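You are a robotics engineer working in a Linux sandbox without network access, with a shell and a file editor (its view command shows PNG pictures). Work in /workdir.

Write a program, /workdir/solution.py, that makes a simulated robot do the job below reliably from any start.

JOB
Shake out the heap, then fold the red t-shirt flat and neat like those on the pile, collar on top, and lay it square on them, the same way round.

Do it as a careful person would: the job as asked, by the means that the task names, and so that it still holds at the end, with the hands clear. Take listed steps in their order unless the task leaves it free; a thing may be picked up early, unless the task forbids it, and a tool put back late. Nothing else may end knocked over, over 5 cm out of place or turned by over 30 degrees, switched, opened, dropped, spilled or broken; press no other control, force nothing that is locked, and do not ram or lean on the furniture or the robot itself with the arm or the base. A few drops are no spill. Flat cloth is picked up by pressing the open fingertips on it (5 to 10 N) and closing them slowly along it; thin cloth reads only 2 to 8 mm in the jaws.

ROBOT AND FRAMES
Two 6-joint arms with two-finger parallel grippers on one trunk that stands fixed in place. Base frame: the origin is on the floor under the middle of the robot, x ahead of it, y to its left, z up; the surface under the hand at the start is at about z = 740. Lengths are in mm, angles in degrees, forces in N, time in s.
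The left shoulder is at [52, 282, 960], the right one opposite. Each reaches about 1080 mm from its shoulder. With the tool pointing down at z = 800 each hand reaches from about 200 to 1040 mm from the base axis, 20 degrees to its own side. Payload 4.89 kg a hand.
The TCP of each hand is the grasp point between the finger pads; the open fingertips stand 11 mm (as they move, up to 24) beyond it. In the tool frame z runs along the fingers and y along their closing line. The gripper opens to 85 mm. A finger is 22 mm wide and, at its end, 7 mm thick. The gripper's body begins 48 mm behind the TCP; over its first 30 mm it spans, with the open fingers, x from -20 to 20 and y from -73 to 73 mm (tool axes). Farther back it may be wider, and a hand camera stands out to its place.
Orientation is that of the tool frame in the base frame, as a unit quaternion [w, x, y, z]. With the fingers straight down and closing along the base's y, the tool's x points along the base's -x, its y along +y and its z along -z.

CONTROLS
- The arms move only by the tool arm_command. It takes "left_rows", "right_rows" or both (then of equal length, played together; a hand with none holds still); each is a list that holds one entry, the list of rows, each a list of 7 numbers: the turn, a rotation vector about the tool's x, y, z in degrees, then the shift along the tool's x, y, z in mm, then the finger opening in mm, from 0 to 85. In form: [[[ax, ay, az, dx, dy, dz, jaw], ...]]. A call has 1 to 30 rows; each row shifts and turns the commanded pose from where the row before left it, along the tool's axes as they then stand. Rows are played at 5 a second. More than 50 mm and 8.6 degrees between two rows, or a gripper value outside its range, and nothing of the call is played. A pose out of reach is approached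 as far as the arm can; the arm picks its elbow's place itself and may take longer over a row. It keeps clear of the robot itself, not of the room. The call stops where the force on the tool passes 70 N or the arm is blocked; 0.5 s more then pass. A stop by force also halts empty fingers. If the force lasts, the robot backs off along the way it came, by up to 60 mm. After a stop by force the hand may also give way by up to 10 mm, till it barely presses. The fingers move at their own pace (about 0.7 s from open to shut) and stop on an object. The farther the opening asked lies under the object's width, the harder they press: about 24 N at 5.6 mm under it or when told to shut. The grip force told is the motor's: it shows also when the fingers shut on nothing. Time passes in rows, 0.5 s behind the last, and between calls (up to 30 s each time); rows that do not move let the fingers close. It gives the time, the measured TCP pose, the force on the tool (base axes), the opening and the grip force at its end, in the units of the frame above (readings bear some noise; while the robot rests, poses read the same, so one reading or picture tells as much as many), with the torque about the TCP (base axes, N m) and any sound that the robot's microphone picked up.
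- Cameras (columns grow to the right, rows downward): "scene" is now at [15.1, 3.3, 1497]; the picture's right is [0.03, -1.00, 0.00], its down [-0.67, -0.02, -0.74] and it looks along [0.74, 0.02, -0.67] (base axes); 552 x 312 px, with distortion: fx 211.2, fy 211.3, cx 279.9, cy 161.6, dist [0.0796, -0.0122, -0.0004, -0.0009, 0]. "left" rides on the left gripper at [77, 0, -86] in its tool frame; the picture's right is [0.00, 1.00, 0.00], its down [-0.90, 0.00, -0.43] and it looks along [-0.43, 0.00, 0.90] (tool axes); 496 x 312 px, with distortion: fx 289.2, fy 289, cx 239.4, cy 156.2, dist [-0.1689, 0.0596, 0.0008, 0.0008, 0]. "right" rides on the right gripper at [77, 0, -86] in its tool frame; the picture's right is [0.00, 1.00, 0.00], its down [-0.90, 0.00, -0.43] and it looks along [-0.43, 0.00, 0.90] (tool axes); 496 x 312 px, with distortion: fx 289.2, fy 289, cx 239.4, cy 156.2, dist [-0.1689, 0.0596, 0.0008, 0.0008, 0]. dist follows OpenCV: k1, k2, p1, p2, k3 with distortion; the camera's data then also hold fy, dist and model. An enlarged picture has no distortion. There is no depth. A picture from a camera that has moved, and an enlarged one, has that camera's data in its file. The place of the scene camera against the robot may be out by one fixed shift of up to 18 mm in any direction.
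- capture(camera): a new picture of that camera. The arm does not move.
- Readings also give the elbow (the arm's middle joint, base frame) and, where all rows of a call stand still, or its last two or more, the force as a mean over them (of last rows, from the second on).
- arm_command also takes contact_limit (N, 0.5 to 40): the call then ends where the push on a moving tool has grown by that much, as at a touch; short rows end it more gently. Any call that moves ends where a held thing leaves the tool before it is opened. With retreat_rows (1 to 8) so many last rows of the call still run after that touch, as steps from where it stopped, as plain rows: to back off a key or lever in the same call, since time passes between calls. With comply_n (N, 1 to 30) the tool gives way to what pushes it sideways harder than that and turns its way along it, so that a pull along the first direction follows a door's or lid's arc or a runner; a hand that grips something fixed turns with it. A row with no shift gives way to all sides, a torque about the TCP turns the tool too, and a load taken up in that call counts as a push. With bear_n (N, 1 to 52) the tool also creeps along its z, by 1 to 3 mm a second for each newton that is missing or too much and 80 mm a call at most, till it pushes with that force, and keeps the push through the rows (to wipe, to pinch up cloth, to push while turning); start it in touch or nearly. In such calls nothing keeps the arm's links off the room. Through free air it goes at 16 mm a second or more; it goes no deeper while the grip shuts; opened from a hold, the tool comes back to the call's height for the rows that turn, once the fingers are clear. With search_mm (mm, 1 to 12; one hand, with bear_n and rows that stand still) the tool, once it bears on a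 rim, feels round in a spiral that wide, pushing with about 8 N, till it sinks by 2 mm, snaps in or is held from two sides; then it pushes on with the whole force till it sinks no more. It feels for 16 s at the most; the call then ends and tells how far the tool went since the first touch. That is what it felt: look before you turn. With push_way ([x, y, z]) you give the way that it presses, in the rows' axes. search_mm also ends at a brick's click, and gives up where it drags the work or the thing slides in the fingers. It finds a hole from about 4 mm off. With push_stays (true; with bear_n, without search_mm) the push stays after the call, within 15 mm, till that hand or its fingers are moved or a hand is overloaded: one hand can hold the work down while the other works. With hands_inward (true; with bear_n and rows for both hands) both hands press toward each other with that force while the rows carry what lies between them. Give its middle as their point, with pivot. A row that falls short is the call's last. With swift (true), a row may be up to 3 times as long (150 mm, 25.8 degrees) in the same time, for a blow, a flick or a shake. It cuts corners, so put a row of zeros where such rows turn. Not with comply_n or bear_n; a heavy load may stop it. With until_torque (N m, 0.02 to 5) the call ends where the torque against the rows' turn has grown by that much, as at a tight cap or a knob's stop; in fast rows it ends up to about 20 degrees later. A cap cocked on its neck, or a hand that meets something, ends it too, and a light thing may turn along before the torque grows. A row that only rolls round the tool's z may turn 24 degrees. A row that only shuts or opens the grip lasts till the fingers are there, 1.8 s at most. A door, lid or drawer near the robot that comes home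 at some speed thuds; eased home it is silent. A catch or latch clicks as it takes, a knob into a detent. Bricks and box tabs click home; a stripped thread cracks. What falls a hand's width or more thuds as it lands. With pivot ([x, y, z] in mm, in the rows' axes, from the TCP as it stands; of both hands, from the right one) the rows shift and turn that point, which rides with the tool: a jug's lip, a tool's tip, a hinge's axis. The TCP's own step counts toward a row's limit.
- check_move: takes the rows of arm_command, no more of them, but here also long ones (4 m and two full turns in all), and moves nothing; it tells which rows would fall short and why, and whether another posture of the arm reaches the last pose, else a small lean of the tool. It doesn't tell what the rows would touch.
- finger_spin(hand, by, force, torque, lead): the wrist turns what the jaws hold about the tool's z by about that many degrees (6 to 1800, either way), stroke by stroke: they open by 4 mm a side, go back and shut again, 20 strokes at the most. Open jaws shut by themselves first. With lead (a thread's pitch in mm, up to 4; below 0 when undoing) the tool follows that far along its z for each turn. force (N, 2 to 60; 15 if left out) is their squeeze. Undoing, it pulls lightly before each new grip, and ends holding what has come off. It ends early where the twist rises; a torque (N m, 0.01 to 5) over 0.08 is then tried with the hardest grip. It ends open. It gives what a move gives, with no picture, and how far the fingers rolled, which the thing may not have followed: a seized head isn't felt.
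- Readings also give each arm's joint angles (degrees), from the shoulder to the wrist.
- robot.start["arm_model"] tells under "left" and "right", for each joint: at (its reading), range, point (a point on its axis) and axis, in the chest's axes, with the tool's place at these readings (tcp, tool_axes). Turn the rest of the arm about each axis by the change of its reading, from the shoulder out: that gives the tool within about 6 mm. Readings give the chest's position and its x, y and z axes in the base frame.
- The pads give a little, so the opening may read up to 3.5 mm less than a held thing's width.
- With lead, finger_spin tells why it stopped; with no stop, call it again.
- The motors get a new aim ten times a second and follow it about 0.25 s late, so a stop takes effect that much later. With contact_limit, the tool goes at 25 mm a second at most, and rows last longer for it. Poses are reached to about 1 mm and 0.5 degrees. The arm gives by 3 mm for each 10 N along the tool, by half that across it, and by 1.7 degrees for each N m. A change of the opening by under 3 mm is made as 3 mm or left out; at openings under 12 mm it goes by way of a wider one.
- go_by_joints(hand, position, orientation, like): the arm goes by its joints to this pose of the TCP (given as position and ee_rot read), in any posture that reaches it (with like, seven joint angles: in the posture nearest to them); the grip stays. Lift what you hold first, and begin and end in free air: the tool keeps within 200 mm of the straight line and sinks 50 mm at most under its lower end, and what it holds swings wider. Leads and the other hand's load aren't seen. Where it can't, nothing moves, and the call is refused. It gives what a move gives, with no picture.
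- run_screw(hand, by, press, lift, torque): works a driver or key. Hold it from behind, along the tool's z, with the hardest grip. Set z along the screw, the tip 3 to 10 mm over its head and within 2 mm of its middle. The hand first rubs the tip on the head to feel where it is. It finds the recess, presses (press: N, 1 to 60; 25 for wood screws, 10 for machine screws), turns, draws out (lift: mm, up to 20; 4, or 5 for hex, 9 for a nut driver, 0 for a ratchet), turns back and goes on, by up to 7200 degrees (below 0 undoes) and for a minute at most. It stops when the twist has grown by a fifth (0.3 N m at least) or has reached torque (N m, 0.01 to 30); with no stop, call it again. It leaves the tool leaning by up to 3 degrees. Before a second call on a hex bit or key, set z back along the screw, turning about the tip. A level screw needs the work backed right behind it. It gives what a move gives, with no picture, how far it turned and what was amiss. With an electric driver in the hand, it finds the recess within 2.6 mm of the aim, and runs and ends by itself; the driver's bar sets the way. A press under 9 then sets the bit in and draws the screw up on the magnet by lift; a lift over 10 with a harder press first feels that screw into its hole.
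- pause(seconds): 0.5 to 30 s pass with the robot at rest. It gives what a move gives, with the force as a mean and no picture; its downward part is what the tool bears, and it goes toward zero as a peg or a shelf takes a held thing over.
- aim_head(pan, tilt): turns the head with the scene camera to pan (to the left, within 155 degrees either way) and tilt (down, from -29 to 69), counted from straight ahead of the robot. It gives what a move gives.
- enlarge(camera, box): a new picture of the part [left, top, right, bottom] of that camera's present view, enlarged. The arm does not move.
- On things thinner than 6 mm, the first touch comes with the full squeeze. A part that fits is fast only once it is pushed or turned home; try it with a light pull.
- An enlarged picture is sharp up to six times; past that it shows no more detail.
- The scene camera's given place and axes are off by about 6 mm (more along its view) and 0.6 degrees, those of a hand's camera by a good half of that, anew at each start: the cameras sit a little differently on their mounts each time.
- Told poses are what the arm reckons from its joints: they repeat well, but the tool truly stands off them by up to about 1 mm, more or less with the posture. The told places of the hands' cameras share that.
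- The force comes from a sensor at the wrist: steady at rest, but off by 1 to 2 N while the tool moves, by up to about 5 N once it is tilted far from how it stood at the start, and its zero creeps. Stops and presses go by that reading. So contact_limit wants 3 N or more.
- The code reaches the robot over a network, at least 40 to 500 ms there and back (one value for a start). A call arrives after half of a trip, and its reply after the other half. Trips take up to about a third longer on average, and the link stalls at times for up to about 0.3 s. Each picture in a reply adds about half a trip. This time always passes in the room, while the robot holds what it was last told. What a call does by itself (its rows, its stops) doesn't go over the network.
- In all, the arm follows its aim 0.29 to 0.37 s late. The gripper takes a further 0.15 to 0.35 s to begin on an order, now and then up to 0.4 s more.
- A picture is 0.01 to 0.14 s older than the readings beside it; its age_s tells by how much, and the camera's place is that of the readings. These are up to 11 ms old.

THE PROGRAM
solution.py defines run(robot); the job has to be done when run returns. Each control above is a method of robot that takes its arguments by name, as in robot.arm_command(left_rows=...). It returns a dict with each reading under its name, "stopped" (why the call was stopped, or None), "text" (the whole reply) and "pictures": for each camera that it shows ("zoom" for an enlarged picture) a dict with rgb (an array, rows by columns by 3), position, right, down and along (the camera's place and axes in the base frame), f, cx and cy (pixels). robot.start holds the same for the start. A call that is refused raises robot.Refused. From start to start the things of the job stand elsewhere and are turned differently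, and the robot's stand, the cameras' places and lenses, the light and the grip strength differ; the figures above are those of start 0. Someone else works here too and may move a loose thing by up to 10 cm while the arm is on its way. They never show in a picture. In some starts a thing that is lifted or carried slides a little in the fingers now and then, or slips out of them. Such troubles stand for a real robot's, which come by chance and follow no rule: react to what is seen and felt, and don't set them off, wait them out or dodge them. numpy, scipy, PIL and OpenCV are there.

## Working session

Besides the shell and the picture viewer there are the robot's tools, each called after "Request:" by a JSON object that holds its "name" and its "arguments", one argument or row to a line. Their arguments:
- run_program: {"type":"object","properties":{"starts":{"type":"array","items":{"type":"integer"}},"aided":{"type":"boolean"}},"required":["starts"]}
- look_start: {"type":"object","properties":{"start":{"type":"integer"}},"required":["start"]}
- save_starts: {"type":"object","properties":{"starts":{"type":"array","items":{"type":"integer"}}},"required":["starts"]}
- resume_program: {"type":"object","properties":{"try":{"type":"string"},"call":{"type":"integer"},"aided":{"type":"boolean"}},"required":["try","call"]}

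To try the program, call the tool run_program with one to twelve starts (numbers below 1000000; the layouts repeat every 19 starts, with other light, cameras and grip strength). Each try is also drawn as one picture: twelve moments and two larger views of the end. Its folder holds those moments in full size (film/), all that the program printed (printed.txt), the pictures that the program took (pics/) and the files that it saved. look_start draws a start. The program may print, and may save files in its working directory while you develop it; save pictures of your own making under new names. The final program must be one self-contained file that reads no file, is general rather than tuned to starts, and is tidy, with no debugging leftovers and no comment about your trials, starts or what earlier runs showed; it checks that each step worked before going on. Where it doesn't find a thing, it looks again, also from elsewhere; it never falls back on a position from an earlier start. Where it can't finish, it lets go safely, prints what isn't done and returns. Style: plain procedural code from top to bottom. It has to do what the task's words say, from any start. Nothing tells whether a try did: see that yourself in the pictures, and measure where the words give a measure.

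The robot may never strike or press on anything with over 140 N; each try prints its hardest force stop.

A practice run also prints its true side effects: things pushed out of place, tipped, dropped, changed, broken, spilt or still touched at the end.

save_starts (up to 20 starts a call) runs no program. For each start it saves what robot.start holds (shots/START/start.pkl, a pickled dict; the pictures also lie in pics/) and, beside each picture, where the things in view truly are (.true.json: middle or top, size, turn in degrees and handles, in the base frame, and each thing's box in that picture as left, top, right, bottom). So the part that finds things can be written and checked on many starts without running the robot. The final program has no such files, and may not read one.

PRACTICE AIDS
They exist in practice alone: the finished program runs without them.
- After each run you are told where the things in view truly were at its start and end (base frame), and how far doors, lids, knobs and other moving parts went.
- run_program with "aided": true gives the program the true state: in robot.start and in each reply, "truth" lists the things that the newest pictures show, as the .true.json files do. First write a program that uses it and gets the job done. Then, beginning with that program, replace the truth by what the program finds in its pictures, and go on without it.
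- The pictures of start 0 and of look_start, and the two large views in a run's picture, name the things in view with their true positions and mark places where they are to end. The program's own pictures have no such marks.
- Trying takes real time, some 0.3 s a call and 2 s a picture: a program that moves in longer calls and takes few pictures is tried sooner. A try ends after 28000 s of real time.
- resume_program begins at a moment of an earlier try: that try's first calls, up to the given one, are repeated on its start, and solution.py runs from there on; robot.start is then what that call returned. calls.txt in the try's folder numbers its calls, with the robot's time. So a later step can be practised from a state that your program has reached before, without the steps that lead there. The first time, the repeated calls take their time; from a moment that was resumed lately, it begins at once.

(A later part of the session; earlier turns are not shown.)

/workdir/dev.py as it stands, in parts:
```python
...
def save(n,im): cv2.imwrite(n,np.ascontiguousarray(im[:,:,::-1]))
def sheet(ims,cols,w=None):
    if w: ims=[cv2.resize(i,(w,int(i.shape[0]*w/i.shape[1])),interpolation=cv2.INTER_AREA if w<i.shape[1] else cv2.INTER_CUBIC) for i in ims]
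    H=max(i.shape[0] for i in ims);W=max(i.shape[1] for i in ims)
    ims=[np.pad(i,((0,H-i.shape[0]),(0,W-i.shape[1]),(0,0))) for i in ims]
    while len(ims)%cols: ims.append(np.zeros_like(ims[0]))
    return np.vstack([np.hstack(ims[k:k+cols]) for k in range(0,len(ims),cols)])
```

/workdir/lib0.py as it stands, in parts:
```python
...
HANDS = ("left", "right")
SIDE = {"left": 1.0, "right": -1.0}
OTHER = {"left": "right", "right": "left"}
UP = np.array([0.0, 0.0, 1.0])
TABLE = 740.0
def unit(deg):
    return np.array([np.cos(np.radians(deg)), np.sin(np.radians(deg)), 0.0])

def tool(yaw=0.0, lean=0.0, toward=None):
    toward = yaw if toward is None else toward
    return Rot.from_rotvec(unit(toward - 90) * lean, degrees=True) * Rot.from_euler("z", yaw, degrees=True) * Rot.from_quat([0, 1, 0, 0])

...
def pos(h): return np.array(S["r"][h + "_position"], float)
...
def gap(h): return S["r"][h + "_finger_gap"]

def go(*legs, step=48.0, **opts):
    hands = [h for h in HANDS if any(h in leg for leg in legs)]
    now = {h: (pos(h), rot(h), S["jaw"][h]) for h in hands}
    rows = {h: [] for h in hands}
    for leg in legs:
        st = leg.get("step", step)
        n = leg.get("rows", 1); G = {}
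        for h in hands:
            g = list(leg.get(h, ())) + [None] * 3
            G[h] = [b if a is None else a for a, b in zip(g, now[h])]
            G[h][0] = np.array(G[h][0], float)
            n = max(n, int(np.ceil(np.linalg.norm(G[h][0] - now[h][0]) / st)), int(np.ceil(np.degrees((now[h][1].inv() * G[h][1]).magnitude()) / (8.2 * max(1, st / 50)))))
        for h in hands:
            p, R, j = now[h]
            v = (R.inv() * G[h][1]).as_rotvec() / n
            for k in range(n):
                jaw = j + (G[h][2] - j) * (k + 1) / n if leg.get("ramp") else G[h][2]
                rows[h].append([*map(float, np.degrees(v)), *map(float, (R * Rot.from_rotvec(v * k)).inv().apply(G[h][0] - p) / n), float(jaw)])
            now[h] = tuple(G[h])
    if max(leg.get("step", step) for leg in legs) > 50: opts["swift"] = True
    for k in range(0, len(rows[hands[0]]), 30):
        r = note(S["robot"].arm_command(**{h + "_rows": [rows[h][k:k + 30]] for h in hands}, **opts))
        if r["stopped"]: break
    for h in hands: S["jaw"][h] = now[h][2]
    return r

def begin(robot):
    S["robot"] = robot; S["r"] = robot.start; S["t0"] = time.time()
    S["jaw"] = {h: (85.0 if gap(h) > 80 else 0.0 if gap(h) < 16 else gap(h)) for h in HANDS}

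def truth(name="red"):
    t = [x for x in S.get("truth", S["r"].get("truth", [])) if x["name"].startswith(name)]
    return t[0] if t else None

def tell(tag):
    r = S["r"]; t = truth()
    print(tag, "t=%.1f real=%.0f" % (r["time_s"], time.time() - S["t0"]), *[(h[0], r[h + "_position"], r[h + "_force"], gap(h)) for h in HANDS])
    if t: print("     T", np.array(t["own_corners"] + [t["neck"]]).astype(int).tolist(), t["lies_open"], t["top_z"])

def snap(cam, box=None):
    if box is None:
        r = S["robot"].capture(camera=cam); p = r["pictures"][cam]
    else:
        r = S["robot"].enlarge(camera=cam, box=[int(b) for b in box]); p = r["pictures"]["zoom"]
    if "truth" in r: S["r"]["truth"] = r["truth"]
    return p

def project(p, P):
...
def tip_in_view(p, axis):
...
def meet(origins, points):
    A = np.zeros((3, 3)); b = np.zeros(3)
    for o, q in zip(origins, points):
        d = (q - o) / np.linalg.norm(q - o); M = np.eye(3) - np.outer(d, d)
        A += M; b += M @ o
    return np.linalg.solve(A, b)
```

Request:
{"name": "run_program", "arguments": {
  "starts": [0,9,6,16],
  "aided": true
}}

```text
start 0: the program ran to its end; ended at 39 s after 24 calls; force stops 0; side effects: child tee is still touched; picture: runs/005_start0/film.png
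truly, at the start (base frame, mm): red t-shirt middle [818.0, 15.0, 772.0], its own corners (two of the hem, then the upper outer ends) [[806.0, 93.0, 741.0], [821.0, 22.0, 741.0], [725.0, -44.0, 741.0], [885.0, 75.0, 741.0]], the middle of its top edge [804.0, -71.0, 745.0], 20% lying open; door middle [814.0, 599.0, 999.0], turned to 0.0 degrees (shut 0.0, open 100.0); light switch rocker middle [884.0, -50.0, 1193.0], turned to 7.0 degrees (shut -7.0, open 7.0)
truly, at the end (base frame, mm): red t-shirt middle [480.0, 132.0, 1094.0], its own corners (two of the hem, then the upper outer ends) [[400.0, 194.0, 936.0], [469.0, 159.0, 861.0], [475.0, 109.0, 1116.0], [476.0, 129.0, 1157.0]], the middle of its top edge [474.0, 151.0, 1176.0], 10% lying open
truly, parts that move: door turns from 0 (shut) to 100 (open) degrees: 0 at the start, 0 to 0 on the way, 0 at the end; light switch rocker turns from -7 (shut) to 7 (open) degrees: 7 at the start, 7 to 7 on the way, 7 at the end
shut t=9.9 real=41 ('l', [443.1, 258.6, 1119.8], [2.1, -1.3, 1.7], 85.1) ('r', [807.8, 15.0, 803.5], [0.1, 0.0, 0.8], 11.2)
     T [[805, 94, 742], [813, 25, 741], [725, -44, 741], [885, 76, 741], [804, -72, 745]] 0.2 833.0
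hang t=13.8 real=78 ('l', [443.1, 258.7, 1119.8], [2.4, -1.0, 1.5], 85.1) ('r', [472.0, -0.2, 1380.9], [0.1, -0.4, -3.5], 10.1)
     T [[480, 43, 1214], [495, 57, 1292], [541, 6, 1148], [468, 24, 1144], [493, 73, 1174]] 0.11 1408.0
tip [ 490.    3. 1175.] [ 490.    3. 1175.]
tip [ 489.    2. 1144.] [ 483.   15. 1158.]
tip [ 511.   33. 1158.] [ 489.   28. 1157.]
seen t=17.6 real=111 ('l', [420.8, 129.8, 1184.1], [1.6, -0.1, 2.4], 85.1) ('r', [471.8, 0.2, 1381.5], [0.0, -0.7, -3.6], 10.1)
     T [[479, 42, 1214], [494, 58, 1292], [541, -4, 1149], [467, 20, 1144], [493, 72, 1174]] 0.11 1409.0
took t=23.1 real=158 ('l', [491.2, 24.2, 1173.1], [1.7, 0.1, 2.8], 6.7) ('r', [472.1, 0.2, 1381.1], [0.2, -0.4, -3.7], 10.1)
     T [[488, 34, 1211], [497, 47, 1290], [531, -33, 1153], [497, 0, 1151], [495, 22, 1169]] 0.08 1408.0
hang2 t=28.2 real=212 ('l', [470.3, 0.2, 1480.0], [1.9, -0.4, 1.6], 6.7) ('r', [442.9, -258.3, 950.6], [-0.7, 0.3, -2.5], 85.1)
     T [[409, 49, 1237], [466, 2, 1162], [476, -45, 1417], [476, -24, 1457], [474, -2, 1476]] 0.1 1525.0
tip [ 325.  -14. 1069.] [ 325.  -14. 1069.]
  !! right hand out of reach, approached as far as the arm can: row 3 (row 3: the arm would meet the robot's body; short by 18.0 mm and 3.0 degrees)
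tip [ 448.  -84. 1124.] [ 362. -164. 1040.]
  !! right hand out of reach, approached as far as the arm can: row 1 (row 1: the arm would meet the robot's body; short by 51.0 mm and 1.0 degrees)
tip [ 365. -167. 1072.] [ 360. -168. 1049.]
seen t=31.0 real=240 ('l', [470.3, 0.2, 1480.0], [2.0, -0.4, 2.0], 6.7) ('r', [309.1, -185.4, 1028.4], [0.2, -0.7, -2.7], 85.1)
     T [[405, 43, 1236], [468, 4, 1162], [476, -44, 1417], [476, -24, 1457], [474, -2, 1476]] 0.1 1525.0
took t=33.7 real=261 ('l', [470.1, 0.2, 1480.0], [1.7, -0.1, 1.6], 6.7) ('r', [362.4, -163.3, 1065.5], [0.1, -0.7, -2.5], 0.0)
     T [[405, 43, 1236], [468, 3, 1162], [476, -44, 1417], [476, -24, 1457], [474, -2, 1476]] 0.1 1525.0
D 458.4122489637466
spread t=37.0 real=290 ('l', [469.5, 153.2, 1179.4], [1.8, 0.2, 2.0], 6.7) ('r', [469.4, -274.2, 1180.1], [-0.1, -0.8, -2.6], 0.0)
     T [[413, 198, 935], [464, 156, 862], [474, 108, 1116], [475, 129, 1157], [474, 151, 1176]] 0.1 1224.0

start 9: the program ran to its end; ended at 49 s after 24 calls; force stops 0; side effects: child tee is still touched; picture: runs/005_start9/film.png
truly, at the start (base frame, mm): red t-shirt middle [712.0, 34.0, 772.0], its own corners (two of the hem, then the upper outer ends) [[703.0, 112.0, 741.0], [716.0, 40.0, 741.0], [617.0, -22.0, 741.0], [784.0, 93.0, 741.0]], the middle of its top edge [695.0, -51.0, 745.0], 20% lying open; door middle [714.0, 649.0, 999.0], turned to 0.0 degrees (shut 0.0, open 100.0); light switch rocker middle [784.0, 0.0, 1193.0], turned to 7.0 degrees (shut -7.0, open 7.0)
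truly, at the end (base frame, mm): red t-shirt middle [388.0, -85.0, 1104.0], its own corners (two of the hem, then the upper outer ends) [[358.0, -127.0, 1008.0], [343.0, -306.0, 1168.0], [389.0, -215.0, 917.0], [385.0, 121.0, 1174.0]], the middle of its top edge [403.0, 33.0, 1000.0], 21% lying open; light switch rocker middle [784.0, 0.0, 1193.0], turned to 7.0 degrees (shut -7.0, open 7.0)
truly, parts that move: door turns from 0 (shut) to 100 (open) degrees: 0 at the start, 0 to 0 on the way, 0 at the end; light switch rocker turns from -7 (shut) to 7 (open) degrees: 7 at the start, 7 to 7 on the way, 7 at the end
shut t=9.2 real=38 ('l', [342.6, 258.6, 1119.8], [1.6, 0.6, 3.2], 85.3) ('r', [702.5, 33.7, 806.2], [0.2, 0.1, -0.1], 10.7)
     T [[703, 113, 742], [709, 44, 741], [617, -21, 741], [784, 93, 741], [694, -52, 745]] 0.2 834.0
hang t=13.4 real=79 ('l', [342.7, 258.7, 1119.8], [0.5, 0.6, 2.8], 85.3) ('r', [371.3, -1.3, 1380.5], [0.3, 0.6, -0.9], 9.9)
     T [[362, 70, 1229], [383, 71, 1301], [414, -17, 1235], [359, 39, 1149], [441, 72, 1234]] 0.11 1423.0
tip [ 364.   -0. 1153.] [ 364.   -0. 1153.]
  !! left hand out of reach, approached as far as the arm can: row 3 (row 3: the arm can't take that pose from this posture; short by 48.0 mm and 11.0 degrees)
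tip [ 381.    8. 1148.] [ 360.   48. 1144.]
tip [ 359.   47. 1145.] [ 360.   46. 1145.]
seen t=17.6 real=118 ('l', [299.2, 162.7, 1169.3], [0.4, 0.9, 1.3], 85.3) ('r', [371.8, -1.2, 1380.1], [0.2, 0.5, -0.9], 9.9)
     T [[364, 70, 1228], [384, 71, 1301], [414, -18, 1235], [362, 38, 1149], [442, 71, 1234]] 0.11 1422.0
took t=25.9 real=183 ('l', [362.4, 42.8, 1161.0], [0.7, 1.2, 1.8], 3.2) ('r', [371.3, -1.1, 1380.1], [0.4, 0.8, -0.3], 9.9)
     T [[362, 65, 1227], [384, 71, 1301], [414, -18, 1235], [376, 17, 1155], [444, 72, 1235]] 0.1 1422.0
hang2 t=31.9 real=228 ('l', [368.4, 0.8, 1480.6], [1.1, 0.9, 1.1], 3.2) ('r', [344.6, -257.9, 949.9], [-0.1, 0.8, 0.9], 85.3)
     T [[331, -56, 1178], [364, -65, 1014], [435, -9, 1041], [382, -26, 1475], [442, 40, 1284]] 0.11 1499.0
tip [ 408.   -6. 1034.] [ 408.   -6. 1034.]
  !! right hand out of reach, approached as far as the arm can: row 3 (row 3: the arm would meet the robot's body; short by 48.0 mm and 11.0 degrees)
tip [ 412.   -8. 1030.] [ 404.  -23. 1028.]
tip [ 393.  -18. 1013.] [ 393.  -40. 1020.]
seen t=36.0 real=255 ('l', [368.8, 0.4, 1480.4], [0.9, 0.6, 1.3], 3.2) ('r', [342.6, -137.6, 1053.9], [0.1, 0.4, -0.2], 85.3)
     T [[333, -56, 1178], [364, -72, 1014], [437, -15, 1041], [382, -26, 1474], [442, 38, 1283]] 0.11 1499.0
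took t=43.1 real=294 ('l', [368.7, 0.5, 1480.4], [0.5, 1.2, 1.3], 3.2) ('r', [395.6, -36.2, 1035.9], [0.4, 0.7, -0.1], 2.3)
     T [[340, -65, 1178], [372, -75, 1019], [435, 3, 1041], [382, -26, 1474], [449, 40, 1286]] 0.11 1499.0
D 446.8229515143554
spread t=46.7 real=320 ('l', [371.3, 147.4, 1179.8], [0.6, 1.0, 2.2], 3.2) ('r', [370.1, -268.4, 1179.6], [0.3, 1.7, -0.5], 2.3)
     T [[360, -127, 1008], [343, -306, 1168], [389, -216, 917], [385, 121, 1174], [405, 33, 1000]] 0.21 1216.0

start 6: the program ran to its end; ended at 42 s after 24 calls; force stops 0; side effects: child tee is still touched; picture: runs/005_start6/film.png
truly, at the start (base frame, mm): red t-shirt middle [783.0, -314.0, 772.0], its own corners (two of the hem, then the upper outer ends) [[755.0, -240.0, 741.0], [784.0, -307.0, 741.0], [703.0, -390.0, 741.0], [840.0, -239.0, 741.0]], the middle of its top edge [786.0, -401.0, 745.0], 20% lying open; light switch rocker middle [884.0, -350.0, 1193.0], turned to 7.0 degrees (shut -7.0, open 7.0); door middle [814.0, 299.0, 999.0], turned to 0.0 degrees (shut 0.0, open 100.0)
truly, at the end (base frame, mm): red t-shirt middle [472.0, -66.0, 1078.0], its own corners (two of the hem, then the upper outer ends) [[476.0, 81.0, 885.0], [467.0, -232.0, 897.0], [462.0, -271.0, 1200.0], [494.0, 114.0, 1155.0]], the middle of its top edge [399.0, -51.0, 1094.0], 22% lying open; door middle [814.0, 299.0, 999.0], turned to 0.0 degrees (shut 0.0, open 100.0); light switch rocker middle [884.0, -350.0, 1193.0], turned to 7.0 degrees (shut -7.0, open 7.0)
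truly, parts that move: light switch rocker turns from -7 (shut) to 7 (open) degrees: 7 at the start, 7 to 7 on the way, 7 at the end; door turns from 0 (shut) to 100 (open) degrees: 0 at the start, 0 to 0 on the way, 0 at the end
shut t=8.7 real=33 ('l', [442.8, 258.5, 1119.9], [-3.1, -0.4, 2.3], 85.1) ('r', [773.8, -314.6, 805.4], [-0.4, 0.3, 0.4], 9.5)
     T [[754, -239, 742], [783, -309, 741], [704, -390, 741], [840, -239, 741], [785, -402, 745]] 0.2 836.0
hang t=12.8 real=71 ('l', [442.6, 258.6, 1120.0], [-3.3, -0.6, 2.7], 85.1) ('r', [468.5, -1.9, 1380.2], [-1.1, -0.6, 0.0], 8.4)
     T [[491, 60, 1235], [485, 46, 1310], [541, 16, 1227], [481, 64, 1151], [522, 99, 1243]] 0.11 1430.0
tip [ 501.    5. 1165.] [ 501.    5. 1165.]
tip [ 529.   45. 1152.] [ 489.   68. 1153.]
tip [ 460.   57. 1207.] [ 467.   83. 1168.]
seen t=17.0 real=111 ('l', [428.7, 181.5, 1179.3], [-4.1, -0.8, 1.1], 85.1) ('r', [469.3, -2.0, 1380.3], [-0.6, -0.4, 0.6], 8.4)
     T [[494, 60, 1234], [486, 45, 1310], [544, 13, 1227], [485, 61, 1150], [523, 97, 1242]] 0.11 1429.0
took t=24.2 real=171 ('l', [468.5, 79.7, 1182.7], [-4.0, 0.0, 1.8], 2.8) ('r', [469.2, -1.9, 1380.3], [-0.8, 0.4, 0.6], 8.4)
     T [[497, 58, 1234], [487, 45, 1310], [544, 11, 1228], [490, 43, 1160], [528, 97, 1243]] 0.1 1429.0
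hang2 t=29.3 real=210 ('l', [470.1, 0.6, 1479.9], [-3.9, -0.8, 0.1], 2.8) ('r', [442.6, -257.2, 949.3], [0.1, -0.2, 1.1], 85.1)
     T [[443, -92, 1183], [540, 16, 1022], [441, -33, 1052], [495, -29, 1455], [407, 26, 1300]] 0.12 1492.0
tip [ 521.   -9. 1022.] [ 521.   -9. 1022.]
tip [ 504.    9. 1025.] [ 529.   31. 1029.]
tip [ 517.   37. 1024.] [ 522.   27. 1027.]
seen t=32.5 real=233 ('l', [469.9, 0.7, 1480.0], [-3.4, -0.8, 0.8], 2.8) ('r', [468.0, -83.6, 1054.4], [-1.0, -0.6, 1.2], 85.1)
     T [[460, -102, 1183], [518, 27, 1020], [439, -46, 1053], [495, -28, 1455], [406, 23, 1300]] 0.12 1492.0
took t=37.4 real=262 ('l', [470.0, 0.6, 1479.9], [-4.1, -0.5, 1.3], 2.8) ('r', [523.6, 31.3, 1043.2], [-1.0, -0.6, 0.6], 2.0)
     T [[425, -69, 1183], [570, 21, 1031], [515, 23, 1065], [495, -29, 1456], [405, -3, 1294]] 0.12 1492.0
D 441.0468682577851
spread t=40.5 real=289 ('l', [470.2, 145.5, 1180.2], [-4.4, -1.0, 1.7], 2.8) ('r', [470.2, -265.4, 1179.8], [-0.6, -0.4, 0.3], 2.0)
     T [[529, 72, 889], [476, -227, 896], [462, -271, 1200], [494, 114, 1155], [398, -51, 1096]] 0.25 1207.0

start 16: the program ran to its end; ended at 45 s after 24 calls; force stops 0; side effects: child tee is still touched; picture: runs/005_start16/film.png
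truly, at the start (base frame, mm): red t-shirt middle [835.0, 140.0, 773.0], its own corners (two of the hem, then the upper outer ends) [[802.0, 211.0, 741.0], [839.0, 148.0, 741.0], [769.0, 55.0, 741.0], [882.0, 221.0, 741.0]], the middle of its top edge [851.0, 53.0, 745.0], 20% lying open; door middle [814.0, 699.0, 999.0], turned to 0.0 degrees (shut 0.0, open 100.0); light switch rocker middle [884.0, 50.0, 1193.0], turned to 7.0 degrees (shut -7.0, open 7.0); folded blue t-shirt middle [634.0, -465.0, 779.0], turned -103.0 degrees
truly, at the end (base frame, mm): red t-shirt middle [479.0, -75.0, 1112.0], its own corners (two of the hem, then the upper outer ends) [[456.0, -119.0, 1003.0], [447.0, -293.0, 1171.0], [496.0, -207.0, 936.0], [468.0, 153.0, 1170.0]], the middle of its top edge [487.0, 47.0, 1005.0], 19% lying open; light switch rocker middle [884.0, 50.0, 1193.0], turned to 7.0 degrees (shut -7.0, open 7.0)
truly, parts that move: door turns from 0 (shut) to 100 (open) degrees: 0 at the start, 0 to 0 on the way, 0 at the end; light switch rocker turns from -7 (shut) to 7 (open) degrees: 7 at the start, 7 to 7 on the way, 7 at the end
shut t=9.4 real=38 ('l', [442.9, 258.2, 1120.5], [-1.3, -0.9, -1.7], 85.2) ('r', [826.2, 139.9, 805.8], [0.1, 0.3, 0.5], 7.9)
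     T [[800, 211, 742], [838, 147, 741], [769, 55, 741], [882, 222, 741], [851, 53, 745]] 0.19 836.0
hang t=13.6 real=83 ('l', [443.0, 258.3, 1120.5], [-1.4, -0.9, -1.8], 85.2) ('r', [470.4, 0.9, 1380.6], [0.0, -1.6, 0.9], 7.7)
     T [[476, 61, 1232], [486, 60, 1306], [542, 28, 1224], [422, 99, 1161], [539, 105, 1254]] 0.12 1436.0
tip [ 412.   -2. 1176.] [ 412.   -2. 1176.]
tip [ 458.   77. 1154.] [ 417.   93. 1156.]
tip [ 421.   96. 1155.] [ 419.   94. 1156.]
seen t=17.9 real=132 ('l', [355.5, 207.6, 1181.4], [-1.7, -1.6, -2.0], 85.2) ('r', [471.3, 0.2, 1380.4], [0.0, -1.6, 1.1], 7.7)
     T [[477, 60, 1232], [486, 59, 1306], [543, 27, 1224], [425, 102, 1160], [538, 104, 1253]] 0.12 1436.0
took t=25.7 real=215 ('l', [420.5, 90.4, 1170.7], [-1.1, -1.1, -1.8], 3.6) ('r', [471.1, 0.3, 1380.3], [0.2, -1.4, 1.1], 7.7)
     T [[476, 58, 1231], [486, 59, 1306], [543, 27, 1224], [417, 101, 1161], [537, 105, 1253]] 0.11 1435.0
hang2 t=30.9 real=256 ('l', [468.7, 1.0, 1481.1], [-1.6, -1.6, -2.7], 3.6) ('r', [443.9, -257.0, 950.5], [0.0, -2.7, 1.6], 85.2)
     T [[424, -36, 1193], [445, -57, 1034], [523, 58, 1058], [465, 12, 1471], [430, 2, 1290]] 0.11 1509.0
tip [ 523.  -10. 1039.] [ 523.  -10. 1039.]
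tip [ 527.  -15. 1030.] [ 519.  -23. 1032.]
tip [ 479.   -6. 1041.] [ 495.  -36. 1033.]
seen t=34.2 real=279 ('l', [469.0, 1.1, 1481.0], [-1.2, -1.3, -2.7], 3.6) ('r', [457.7, -137.3, 1057.2], [0.1, -2.0, 1.3], 85.2)
     T [[418, -36, 1193], [461, -73, 1034], [531, 49, 1057], [466, 12, 1470], [433, 4, 1289]] 0.12 1509.0
took t=39.9 real=313 ('l', [468.8, 1.1, 1481.0], [-1.6, -1.7, -2.4], 3.6) ('r', [496.1, -32.3, 1049.6], [0.1, -2.0, 1.3], 1.9)
     T [[419, -39, 1194], [470, -61, 1038], [523, 56, 1058], [465, 12, 1471], [428, 2, 1290]] 0.1 1509.0
D 433.5513925707079
spread t=43.1 real=336 ('l', [471.2, 142.1, 1179.8], [-1.5, -2.2, -1.5], 3.6) ('r', [470.6, -261.8, 1179.7], [0.4, -1.0, 1.1], 1.9)
     T [[459, -119, 1003], [447, -293, 1171], [498, -206, 936], [468, 153, 1170], [482, 47, 1006]] 0.19 1220.0
```

```bash
cd /workdir; python3 - <<'EOF'
from dev import *
import glob
ims=[]
for s in (0,9,6,16):
    fs=sorted(glob.glob(f'runs/005_start{s}/pics/*.png'))[3:]
    fs=[f for f in fs]
    print([f.split('/')[-1] for f in fs])
    for k in (2,3,4,7,8,-1):
        ims.append(cv2.resize(cv2.imread(fs[k])[:,:,::-1],(496,300)))
save('v/a.png',sheet(ims[:12],3)); save('v/b.png',sheet(ims[12:],3))
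EOF
```

```text
['006_left.png', '008_left.png', '010_left.png', '011_scene.png', '014_left.png', '017_right.png', '019_right.png', '021_right.png', '022_scene.png', '024_right.png', '028_scene.png', '029_zoom.png']
['005_left.png', '008_left.png', '010_left.png', '011_scene.png', '014_left.png', '017_right.png', '019_right.png', '021_right.png', '022_scene.png', '025_right.png', '028_scene.png', '029_zoom.png']
['005_left.png', '008_left.png', '010_left.png', '011_scene.png', '014_left.png', '017_right.png', '019_right.png', '021_right.png', '022_scene.png', '024_right.png', '028_scene.png', '029_zoom.png']
['005_left.png', '008_left.png', '010_left.png', '011_scene.png', '014_left.png', '017_right.png', '019_right.png', '021_right.png', '022_scene.png', '025_right.png', '028_scene.png', '029_zoom.png']
```

View /workdir/v/a.png

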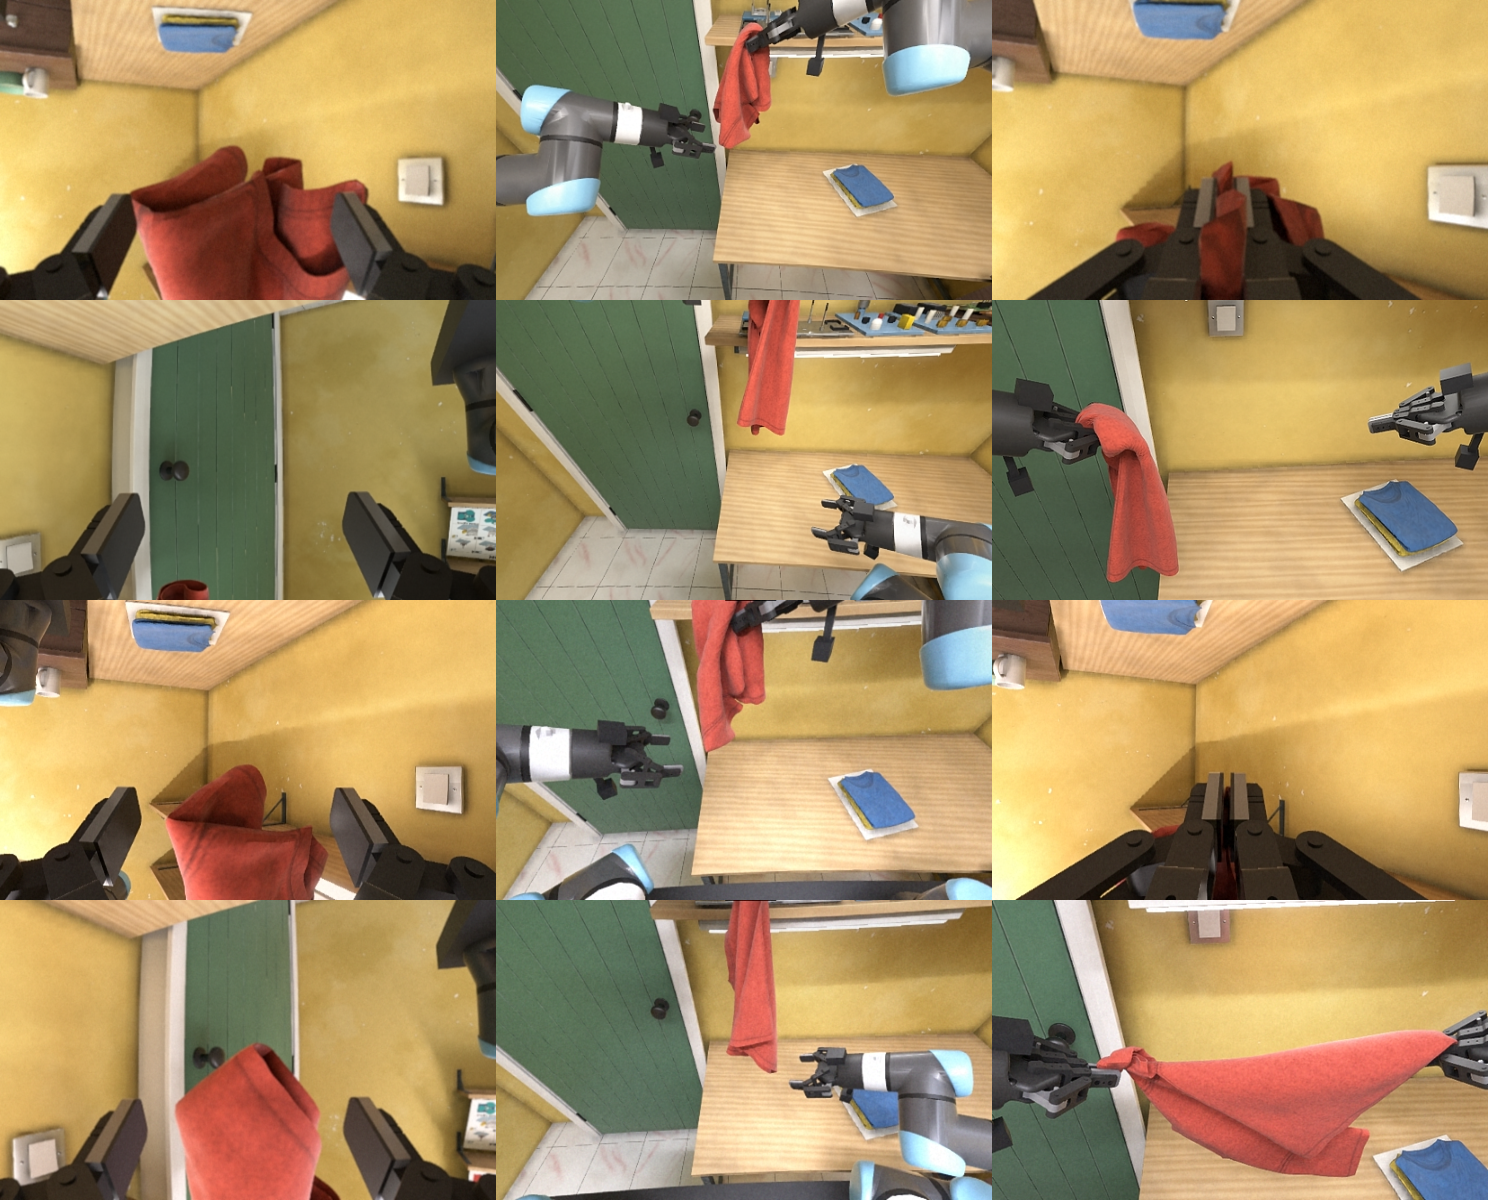

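View /workdir/v/b.png

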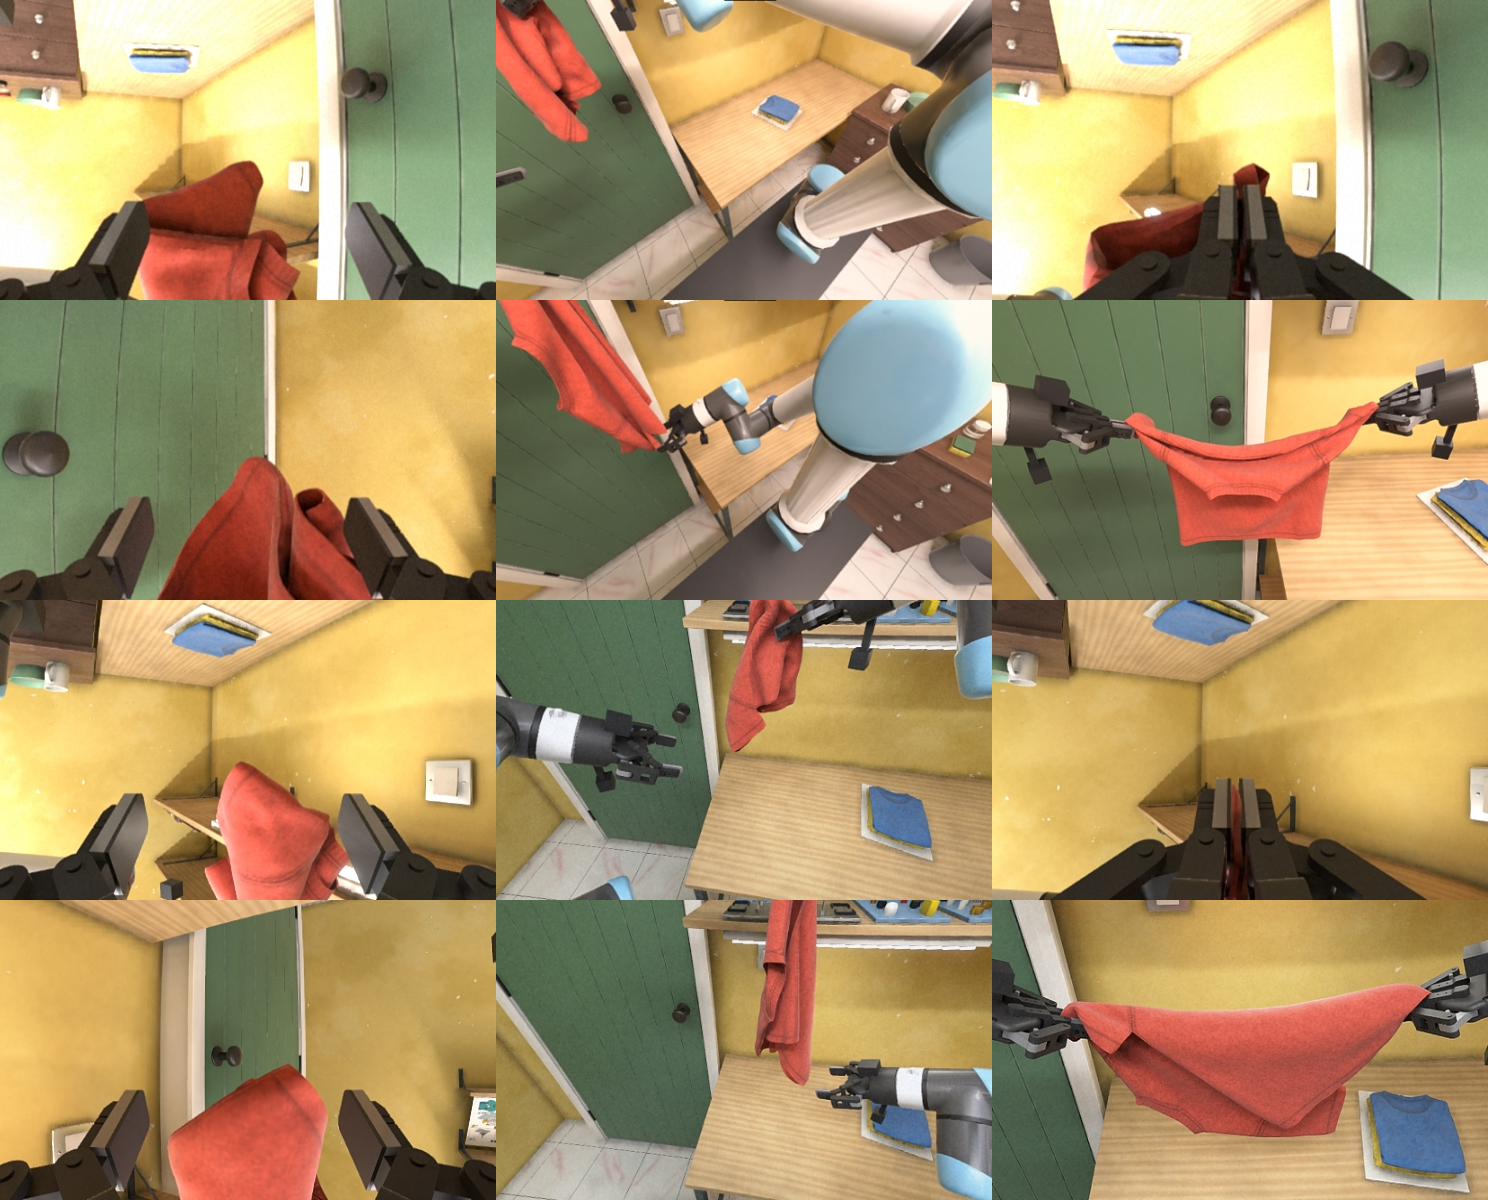

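```bash
cd /workdir; cat runs/005_start16/calls.txt | tr '\n' ';'; cat > kin.py <<'EOF'
import numpy as np
def arm(h,p,R):
    s=1 if h=='left' else -1
    B=np.array([60,420*s,960.]); a=R.apply([0,0,1]); w=np.array(p)-242*a
    d=(w-B)[:2]; r=np.linalg.norm(d)
    if r<135: return None
    th=np.arctan2(d[1],d[0])+s*np.arcsin(133/r)
    e=np.array([np.cos(th),np.sin(th),0]); n=np.array([-np.sin(th),np.cos(th),0])
    u=np.cross(a,n); sing=np.linalg.norm(u); u/=sing
    w1=w-100*u; rad=(w1-B)@e; hz=w1[2]-960; D=np.hypot(rad,hz)
    if D>817: return dict(D=D)
    al=np.arctan2(hz,rad)+np.arccos((425**2+D*D-392**2)/(2*425*D))
    el=B+425*(np.cos(al)*e+np.sin(al)*np.array([0,0,1]))
    return dict(D=round(D),th=round(np.degrees(th)),sing=round(np.degrees(np.arcsin(sing))),w=w.round(),w1=w1.round(),elbow=el.round(),lift=round(90-np.degrees(al)))
EOF
python3 -c "
from kin import *
exec(open('lib0.py').read())
print(arm('left',[674.8,249.4,1050.8],tool()))
print(arm('right',[527.5,-188.3,1090.1],tool()))
for y,b in((84,260),(62,130),(50,170),(40,170)):
  print(y,arm('right',np.array([370,0,1030])-unit(y)*b,tool(y,62)))
for P,l,t in(([400,-580,760],40,-70),([400,-520,760],30,-70),([800,-230,760],20,-40),([750,-230,760],0,-40)):
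  print(P,arm('left',P,tool(0,l,t)))
"
```

```text
1 4.4 s arm_command;2 9.4 s arm_command;3 13.6 s arm_command;4 13.7 s capture;5 16.0 s arm_command;6 16.1 s capture;7 17.9 s arm_command;8 18.0 s capture;9 18.5 s capture;10 25.7 s arm_command;11 25.8 s capture;12 30.9 s arm_command;13 31.0 s capture;14 32.8 s arm_command;15 32.9 s capture;16 34.2 s arm_command;17 34.3 s capture;18 34.4 s capture;19 39.9 s arm_command;20 40.1 s capture;21 43.1 s arm_command;22 44.4 s aim_head;23 44.5 s capture;24 44.7 s enlarge;{'D': 621, 'th': -3, 'sing': 90, 'w': array([ 675.,  249., 1293.]), 'w1': array([ 575.,  255., 1293.]), 'elbow': array([ 198.,  412., 1362.]), 'lift': 19}
{'D': 550, 'th': 12, 'sing': 90, 'w': array([ 528., -188., 1332.]), 'w1': array([ 430., -208., 1332.]), 'elbow': array([  76., -417., 1385.]), 'lift': 2}
84 {'D': 304, 'th': -41, 'sing': 44, 'w': array([ 320., -471., 1144.]), 'w1': array([ 269., -426., 1217.]), 'elbow': array([-101., -279., 1327.]), 'lift': -30}
62 {'D': 137, 'th': -7, 'sing': 35, 'w': array([ 209., -303., 1144.]), 'w1': array([ 127., -294., 1087.]), 'elbow': array([-237., -385., 1262.]), 'lift': -45}
50 {'D': 114, 'th': -7, 'sing': 42, 'w': array([ 123., -294., 1144.]), 'w1': array([  54., -285., 1072.]), 'elbow': array([-351., -368., 1054.]), 'lift': -77}
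40 {'D': 116, 'th': 35, 'sing': 85, 'w': array([  76., -247., 1144.]), 'w1': array([  37., -274., 1055.]), 'elbow': array([-122., -547., 1323.]), 'lift': -31}
[400, -580, 760] {'D': np.float64(817.7753017759279)}
[400, -520, 760] {'D': 783, 'th': -61, 'sing': 86, 'w': array([ 359., -406.,  970.]), 'w1': array([ 317., -330.,  920.]), 'elbow': array([ 258.,   56., 1056.]), 'lift': 77}
[800, -230, 760] {'D': 798, 'th': -33, 'sing': 88, 'w': array([ 737., -177.,  987.]), 'w1': array([ 658., -126.,  953.]), 'elbow': array([ 410.,  193., 1043.]), 'lift': 79}
[750, -230, 760] {'D': np.float64(839.6197245189331)}
```

```bash
cd /workdir; python3 - <<'EOF'
s=open('lib0.py').read()
s=s.replace('S = {}\n','''import os, builtins
S = {}
START = int(os.getcwd().split("start")[-1].split("_")[0]) if "start" in os.getcwd() else -1
def print(*a):
    with open("log.txt", "a") as f: builtins.print(*a, file=f)
np.set_printoptions(suppress=True, precision=1, linewidth=200)
''',1)
s=s.replace('''        for h in hands:
            p, R, j = now[h]
            v = (R.inv() * G[h][1]).as_rotvec() / n
            for k in range(n):
                jaw = j + (G[h][2] - j) * (k + 1) / n if leg.get("ramp") else G[h][2]
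                rows[h].append([*map(float, np.degrees(v)), *map(float, (R * Rot.from_rotvec(v * k)).inv().apply(G[h][0] - p) / n), float(jaw)])
''','''        w = np.array([0.2, 0.5, 0.8] + [1.0] * max(n - 3, 0) + [0.8, 0.5, 0.2]) if leg.get("ease") else np.ones(n)
        t = np.r_[0, np.cumsum(w)] / w.sum()
        for h in hands:
            p, R, j = now[h]
            v = (R.inv() * G[h][1]).as_rotvec()
            for a, b in zip(t, t[1:]):
                jaw = j + (G[h][2] - j) * b if leg.get("ramp") else G[h][2]
                rows[h].append([*map(float, np.degrees(v) * (b - a)), *map(float, (R * Rot.from_rotvec(v * a)).inv().apply(G[h][0] - p) * (b - a)), float(np.clip(jaw, 0, 85))])
''')
s+='''
def stretch_of(h, p, R):
    base = np.array([60.0, 420 * SIDE[h], 960.0]); a = R.apply(UP); w = np.asarray(p) - 242 * a - base
    th = np.degrees(np.arctan2(w[1], w[0]) + SIDE[h] * np.arcsin(min(1.0, 133 / np.hypot(w[0], w[1]))))
    u = np.cross(a, unit(th + 90)); w = w - 100 * u / np.linalg.norm(u)
    return np.hypot(w @ unit(th), w[2])

def tips_out(jaw):
    return np.interp(jaw, [0, 20, 40, 60, 85], [24.3, 24.0, 22.2, 18.6, 11.0])

def pinch_pose(h, xy, across, jaw, z=TABLE):
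    yaw = (across + 90 + SIDE[h] * 62 + 90) % 180 - 90 - SIDE[h] * 62
    for lean in (0, 10, -10, 20, -20, 28, -28, 35, -35):
        R = tool(yaw, lean); l = np.radians(lean)
        p = np.array([xy[0], xy[1], z + 11 * abs(np.sin(l))]) - R.apply(UP) * tips_out(jaw)
        if stretch_of(h, p, R) < 795: return p, R
    print("out of reach", h, xy)
    return p, R

def ortho(p, o, z=TABLE, s=1.5):
    X, Y = np.meshgrid(np.arange(950, 200, -s) + o[0], np.arange(250, -750, -s) + o[1], indexing="ij")
    uv = np.nan_to_num(project(p, np.stack([X, Y, np.full_like(X, z)], -1)), nan=-10).astype(np.float32)
    return cv2.remap(p["rgb"], uv[..., 0], uv[..., 1], cv2.INTER_CUBIC)

def keep(name, p):
    S["n"] = S.get("n", 0) + 1
    pickle.dump(dict(p, truth=S["r"].get("truth"), o=S.get("o"), state={k: v for k, v in S["r"].items() if k != "pictures"}), open("k%02d_%s.pkl" % (S["n"], name), "wb"))
    return p
'''
open('lib0.py','w').write(s)
EOF
cat > e.py <<'EOF'
def air(h, yaw=62): return tool(-SIDE[h] * yaw, 62)
def stand(h, P, back, yaw=62): return (P - unit(-SIDE[h] * yaw) * back, air(h, yaw), 85)
def hang_at(h, z=1450.0): return np.array([470 + S["o"][0], 90 * SIDE[h], z])
def keypoints():
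    t = truth(); return np.array(t["own_corners"] + [t["neck"]])

def find_tip(h, hang):
    views = []; pts = []
    tip = hang * [1, 1, 0] + UP * 1050
    for k, (yaw, back) in enumerate(((85, 270), (42, 170), (62, 120))):
        if k: go({h: stand(h, tip + UP * 25, back, yaw)}, step=70)
        p = keep("tip", snap(h)); q = tip_in_view(p, tip); views.append(p["position"]); pts.append(q)
        tip = q if k == 0 else meet(views, pts)
        print("tip", q.round(), tip.round())
    return tip

def overview(name):
    o = S["o"]
    go({"left": ([380 + o[0], max(o[1] + 250, 150), 1050], tool(-62, 0), 85), "right": ([480 + o[0], -110 + o[1], 980], tool(0, 0), 85)}, {"right": ([460 + o[0], -110 + o[1], 1230],)}, step=80)
    keep(name, snap("right")); keep(name + "_head", snap("scene")); tell(name)

def pinch(spots, jaw=50, force=7):
    P = {h: pinch_pose(h, xy, across, jaw) for h, (xy, across) in spots.items()}
    first = {h: ([min(pos(h)[0], 480 + S["o"][0]), pos(h)[1], 950],) for h in P}
    go(first, {h: (p + UP * 90, R, jaw) for h, (p, R) in P.items()}, {h: (p + UP * 9,) for h, (p, R) in P.items()}, step=70)
    go({"rows": 3, **{h: () for h in P}}, bear_n=force); tell("pressed")
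    for h in P: keep("press", snap(h))
    go({"rows": 8, "ramp": True, **{h: (None, None, 0) for h in P}}, bear_n=force); tell("pinched")
    for h in P: keep("pinched", snap(h))

def pair(x, z, D, R, yc=None, jaw=None):
    yc = S["o"][1] - 110 if yc is None else yc
    return {h: (np.array([x + S["o"][0], yc + SIDE[h] * D / 2, z]), R(h) if R else None, jaw) for h in HANDS}

def shake(x, z, D, yc=None):
    go(dict(pair(x, z + 70, D - 20, None, yc), rows=1), dict(pair(x, z - 40, D, None, yc), rows=1), dict(pair(x, z + 70, D - 20, None, yc), rows=1), dict(pair(x, z, D, None, yc), rows=1), {"rows": 3}, step=140)

def head(name, P):
    d = P - [15, 0, 1497]
    S["robot"].aim_head(pan=float(np.degrees(np.arctan2(d[1], d[0]))), tilt=float(np.degrees(np.arctan2(-d[2], np.hypot(d[0], d[1])))))
    keep(name, snap("scene", [130, 70, 430, 240]))

def lay_toward(D, depth):
    go(dict(pair(590, 1050, D, lambda h: air(h, 75)), ease=True), pair(610, 740 + depth - 20, D, None), dict(pair(345, 800, D, lambda h: tool(-SIDE[h] * 75, 25)), step=40))
    tell("laid")
    go({h: (None, None, 60) for h in HANDS}, {h: (pos(h) + [0, SIDE[h] * 50, 40], None, 85) for h in HANDS}, {h: (pos(h) + [40, SIDE[h] * 60, 160],) for h in HANDS})

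def run(robot):
    begin(robot)
    sw = truth("light switch")["centre"] if truth("light switch") else None
    o = S["o"] = np.array([sw[0] - 884, sw[1] + 50, 0]) if sw else np.array(truth("door")["pivot"]) * [1, 1, 0] - [790, 992, 0]
    c = np.array(truth()["centre"])
    holder = "right"; hang = hang_at(holder)
    go({"right": ([480 + o[0], pos("right")[1], 930], tool()), "left": stand("left", hang - UP * 350, 270, 85)}, {"right": ([c[0] - 40, c[1], 920], tool(0, 15))}, step=70)
    go({"right": ([c[0] - 10, c[1], 815], tool(0, 15))}, {"right": (None, None, 0)}); tell("shut")
    go({"right": ([c[0] - 60, c[1], 930],)}, {"right": ([hang[0], -120, 980], tool(30, 30))}, {"right": (hang, air("right")), "ease": True}, {"rows": 2}, step=70); tell("hang")
    for attempt in range(5):
        h = OTHER[holder]
        tip = find_tip(h, hang); tell("seen")
        go({h: (tip + UP * 14 + unit(-SIDE[h] * 62) * 4, air(h))}, {h: (None, None, 0)}); tell("took")
        if gap(h) < 0.8:
            go({h: stand(h, hang - UP * 400, 270, 85)}); continue
        if hang[2] - tip[2] > 390: break
        new = hang_at(h)
        go({holder: (None, None, 85)}, {holder: stand(holder, hang - UP * 50, 200, 85)}, {h: (new,), holder: stand(holder, new - UP * 400, 270, 85), "ease": True}, {"rows": 2}, step=70); tell("hang2")
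        holder, hang = h, new
    D = np.linalg.norm(pos("left") - pos("right")); print("D", D)
    yc = max(o[1] - 110, -150)
    go({holder: (hang + [0, SIDE[holder] * 80, -100],), h: (pos(h) + [0, SIDE[h] * 200, 90],)}, pair(470, 1150, D - 10, None, yc), step=70); tell("spread")
    shake(470, 1150, D - 10, yc); tell("shaken")
    head("spread", np.array([470 + o[0], yc, 1030]))
    K = keypoints(); held = {h: int(np.argmin(np.linalg.norm(K[:4] - pos(h), axis=1))) for h in HANDS}; print("held", held)
    lay_toward(D - 10, 1150 - K[:, 2].min())
    overview("laid1")
    K = keypoints()
    if sorted(held.values()) not in ([2, 3], [0, 1]):
        spots = {}
        for i in (2, 3):
            h = [k for k in HANDS if held[k] == i]
            h = h[0] if h else [k for k in HANDS if held[k] < 2][0]
            d = K[4] * 0.5 + truth()["centre"] * np.ones(3) * 0.5 - K[i]; d /= np.linalg.norm(d)
            spots[h] = (K[i] + d * 22, np.degrees(np.arctan2(d[1], d[0])) + 90)
        pinch(spots)
        go({h: (pos(h) + UP * 100,) for h in HANDS}, pair(470, 960, 420, lambda h: tool(-SIDE[h] * 75, 25)), pair(470, 1150, 440, lambda h: air(h, 75)), step=60); tell("sleeves")
        shake(470, 1150, 445); tell("shaken")
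        head("sleeves", np.array([470 + o[0], o[1] - 110, 1030]))
        lay_toward(445, 1150 - keypoints()[:, 2].min())
        overview("laid2")
        K = keypoints()
    i, j = (0, 1) if K[0, 1] > K[1, 1] else (1, 0)
    u = K[i] - K[j]; u[2] = 0; W = np.linalg.norm(u); u /= W; v = np.array([u[1], -u[0], 0])
    if (K[4] - K[i]) @ v < 0: v = -v
    a = np.degrees(np.arctan2(v[1], v[0])); print("hem", W, a)
    inset = (12, 12, 30)[START % 3]
    pinch({"left": (K[i] - u * 18 + v * inset, a), "right": (K[j] + u * 18 + v * inset, a)})
    D = 310 - 36
    go({h: (pos(h) + UP * 60,) for h in HANDS}, pair(520, 950, D, lambda h: tool(-SIDE[h] * 90, 20)), dict(pair(440, 1230, D, lambda h: tool(-SIDE[h] * 80, 35)), ease=True), step=60); tell("hem")
    head("hem0", np.array([440 + o[0], o[1] - 110, 1030]))
    shake(440, 1230, D + 3); tell("shaken")
    head("hem", np.array([440 + o[0], o[1] - 110, 1030]))
    L = 1230 - keypoints()[:, 2].min(); print("L", L)
    x0 = 340 - min(o[0], 0) * 0.5
    go(dict(pair(x0, 740 + L + 10, D, None), ease=True), {"rows": 2}, dict(pair(x0 + 200, 950, D, lambda h: tool(-SIDE[h] * 90, 30)), step=35), dict(pair(x0 + L + 25, 775, D, None), step=35)); tell("laid")
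    go({h: (None, None, 40) for h in HANDS}, {h: (pos(h) + [10, SIDE[h] * 30, 40], None, 50) for h in HANDS}, {h: (pos(h) + [0, SIDE[h] * 30, 130],) for h in HANDS}, {h: (pos(h) + [-280, SIDE[h] * 30, 160],) for h in HANDS})
    overview("flat")
    keep("flat_zoom", snap("right", [100, 0, 400, 190]))
EOF
cat lib0.py e.py > solution.py; python3 -c "exec(open('solution.py').read())"
```

```text
(no output)
```

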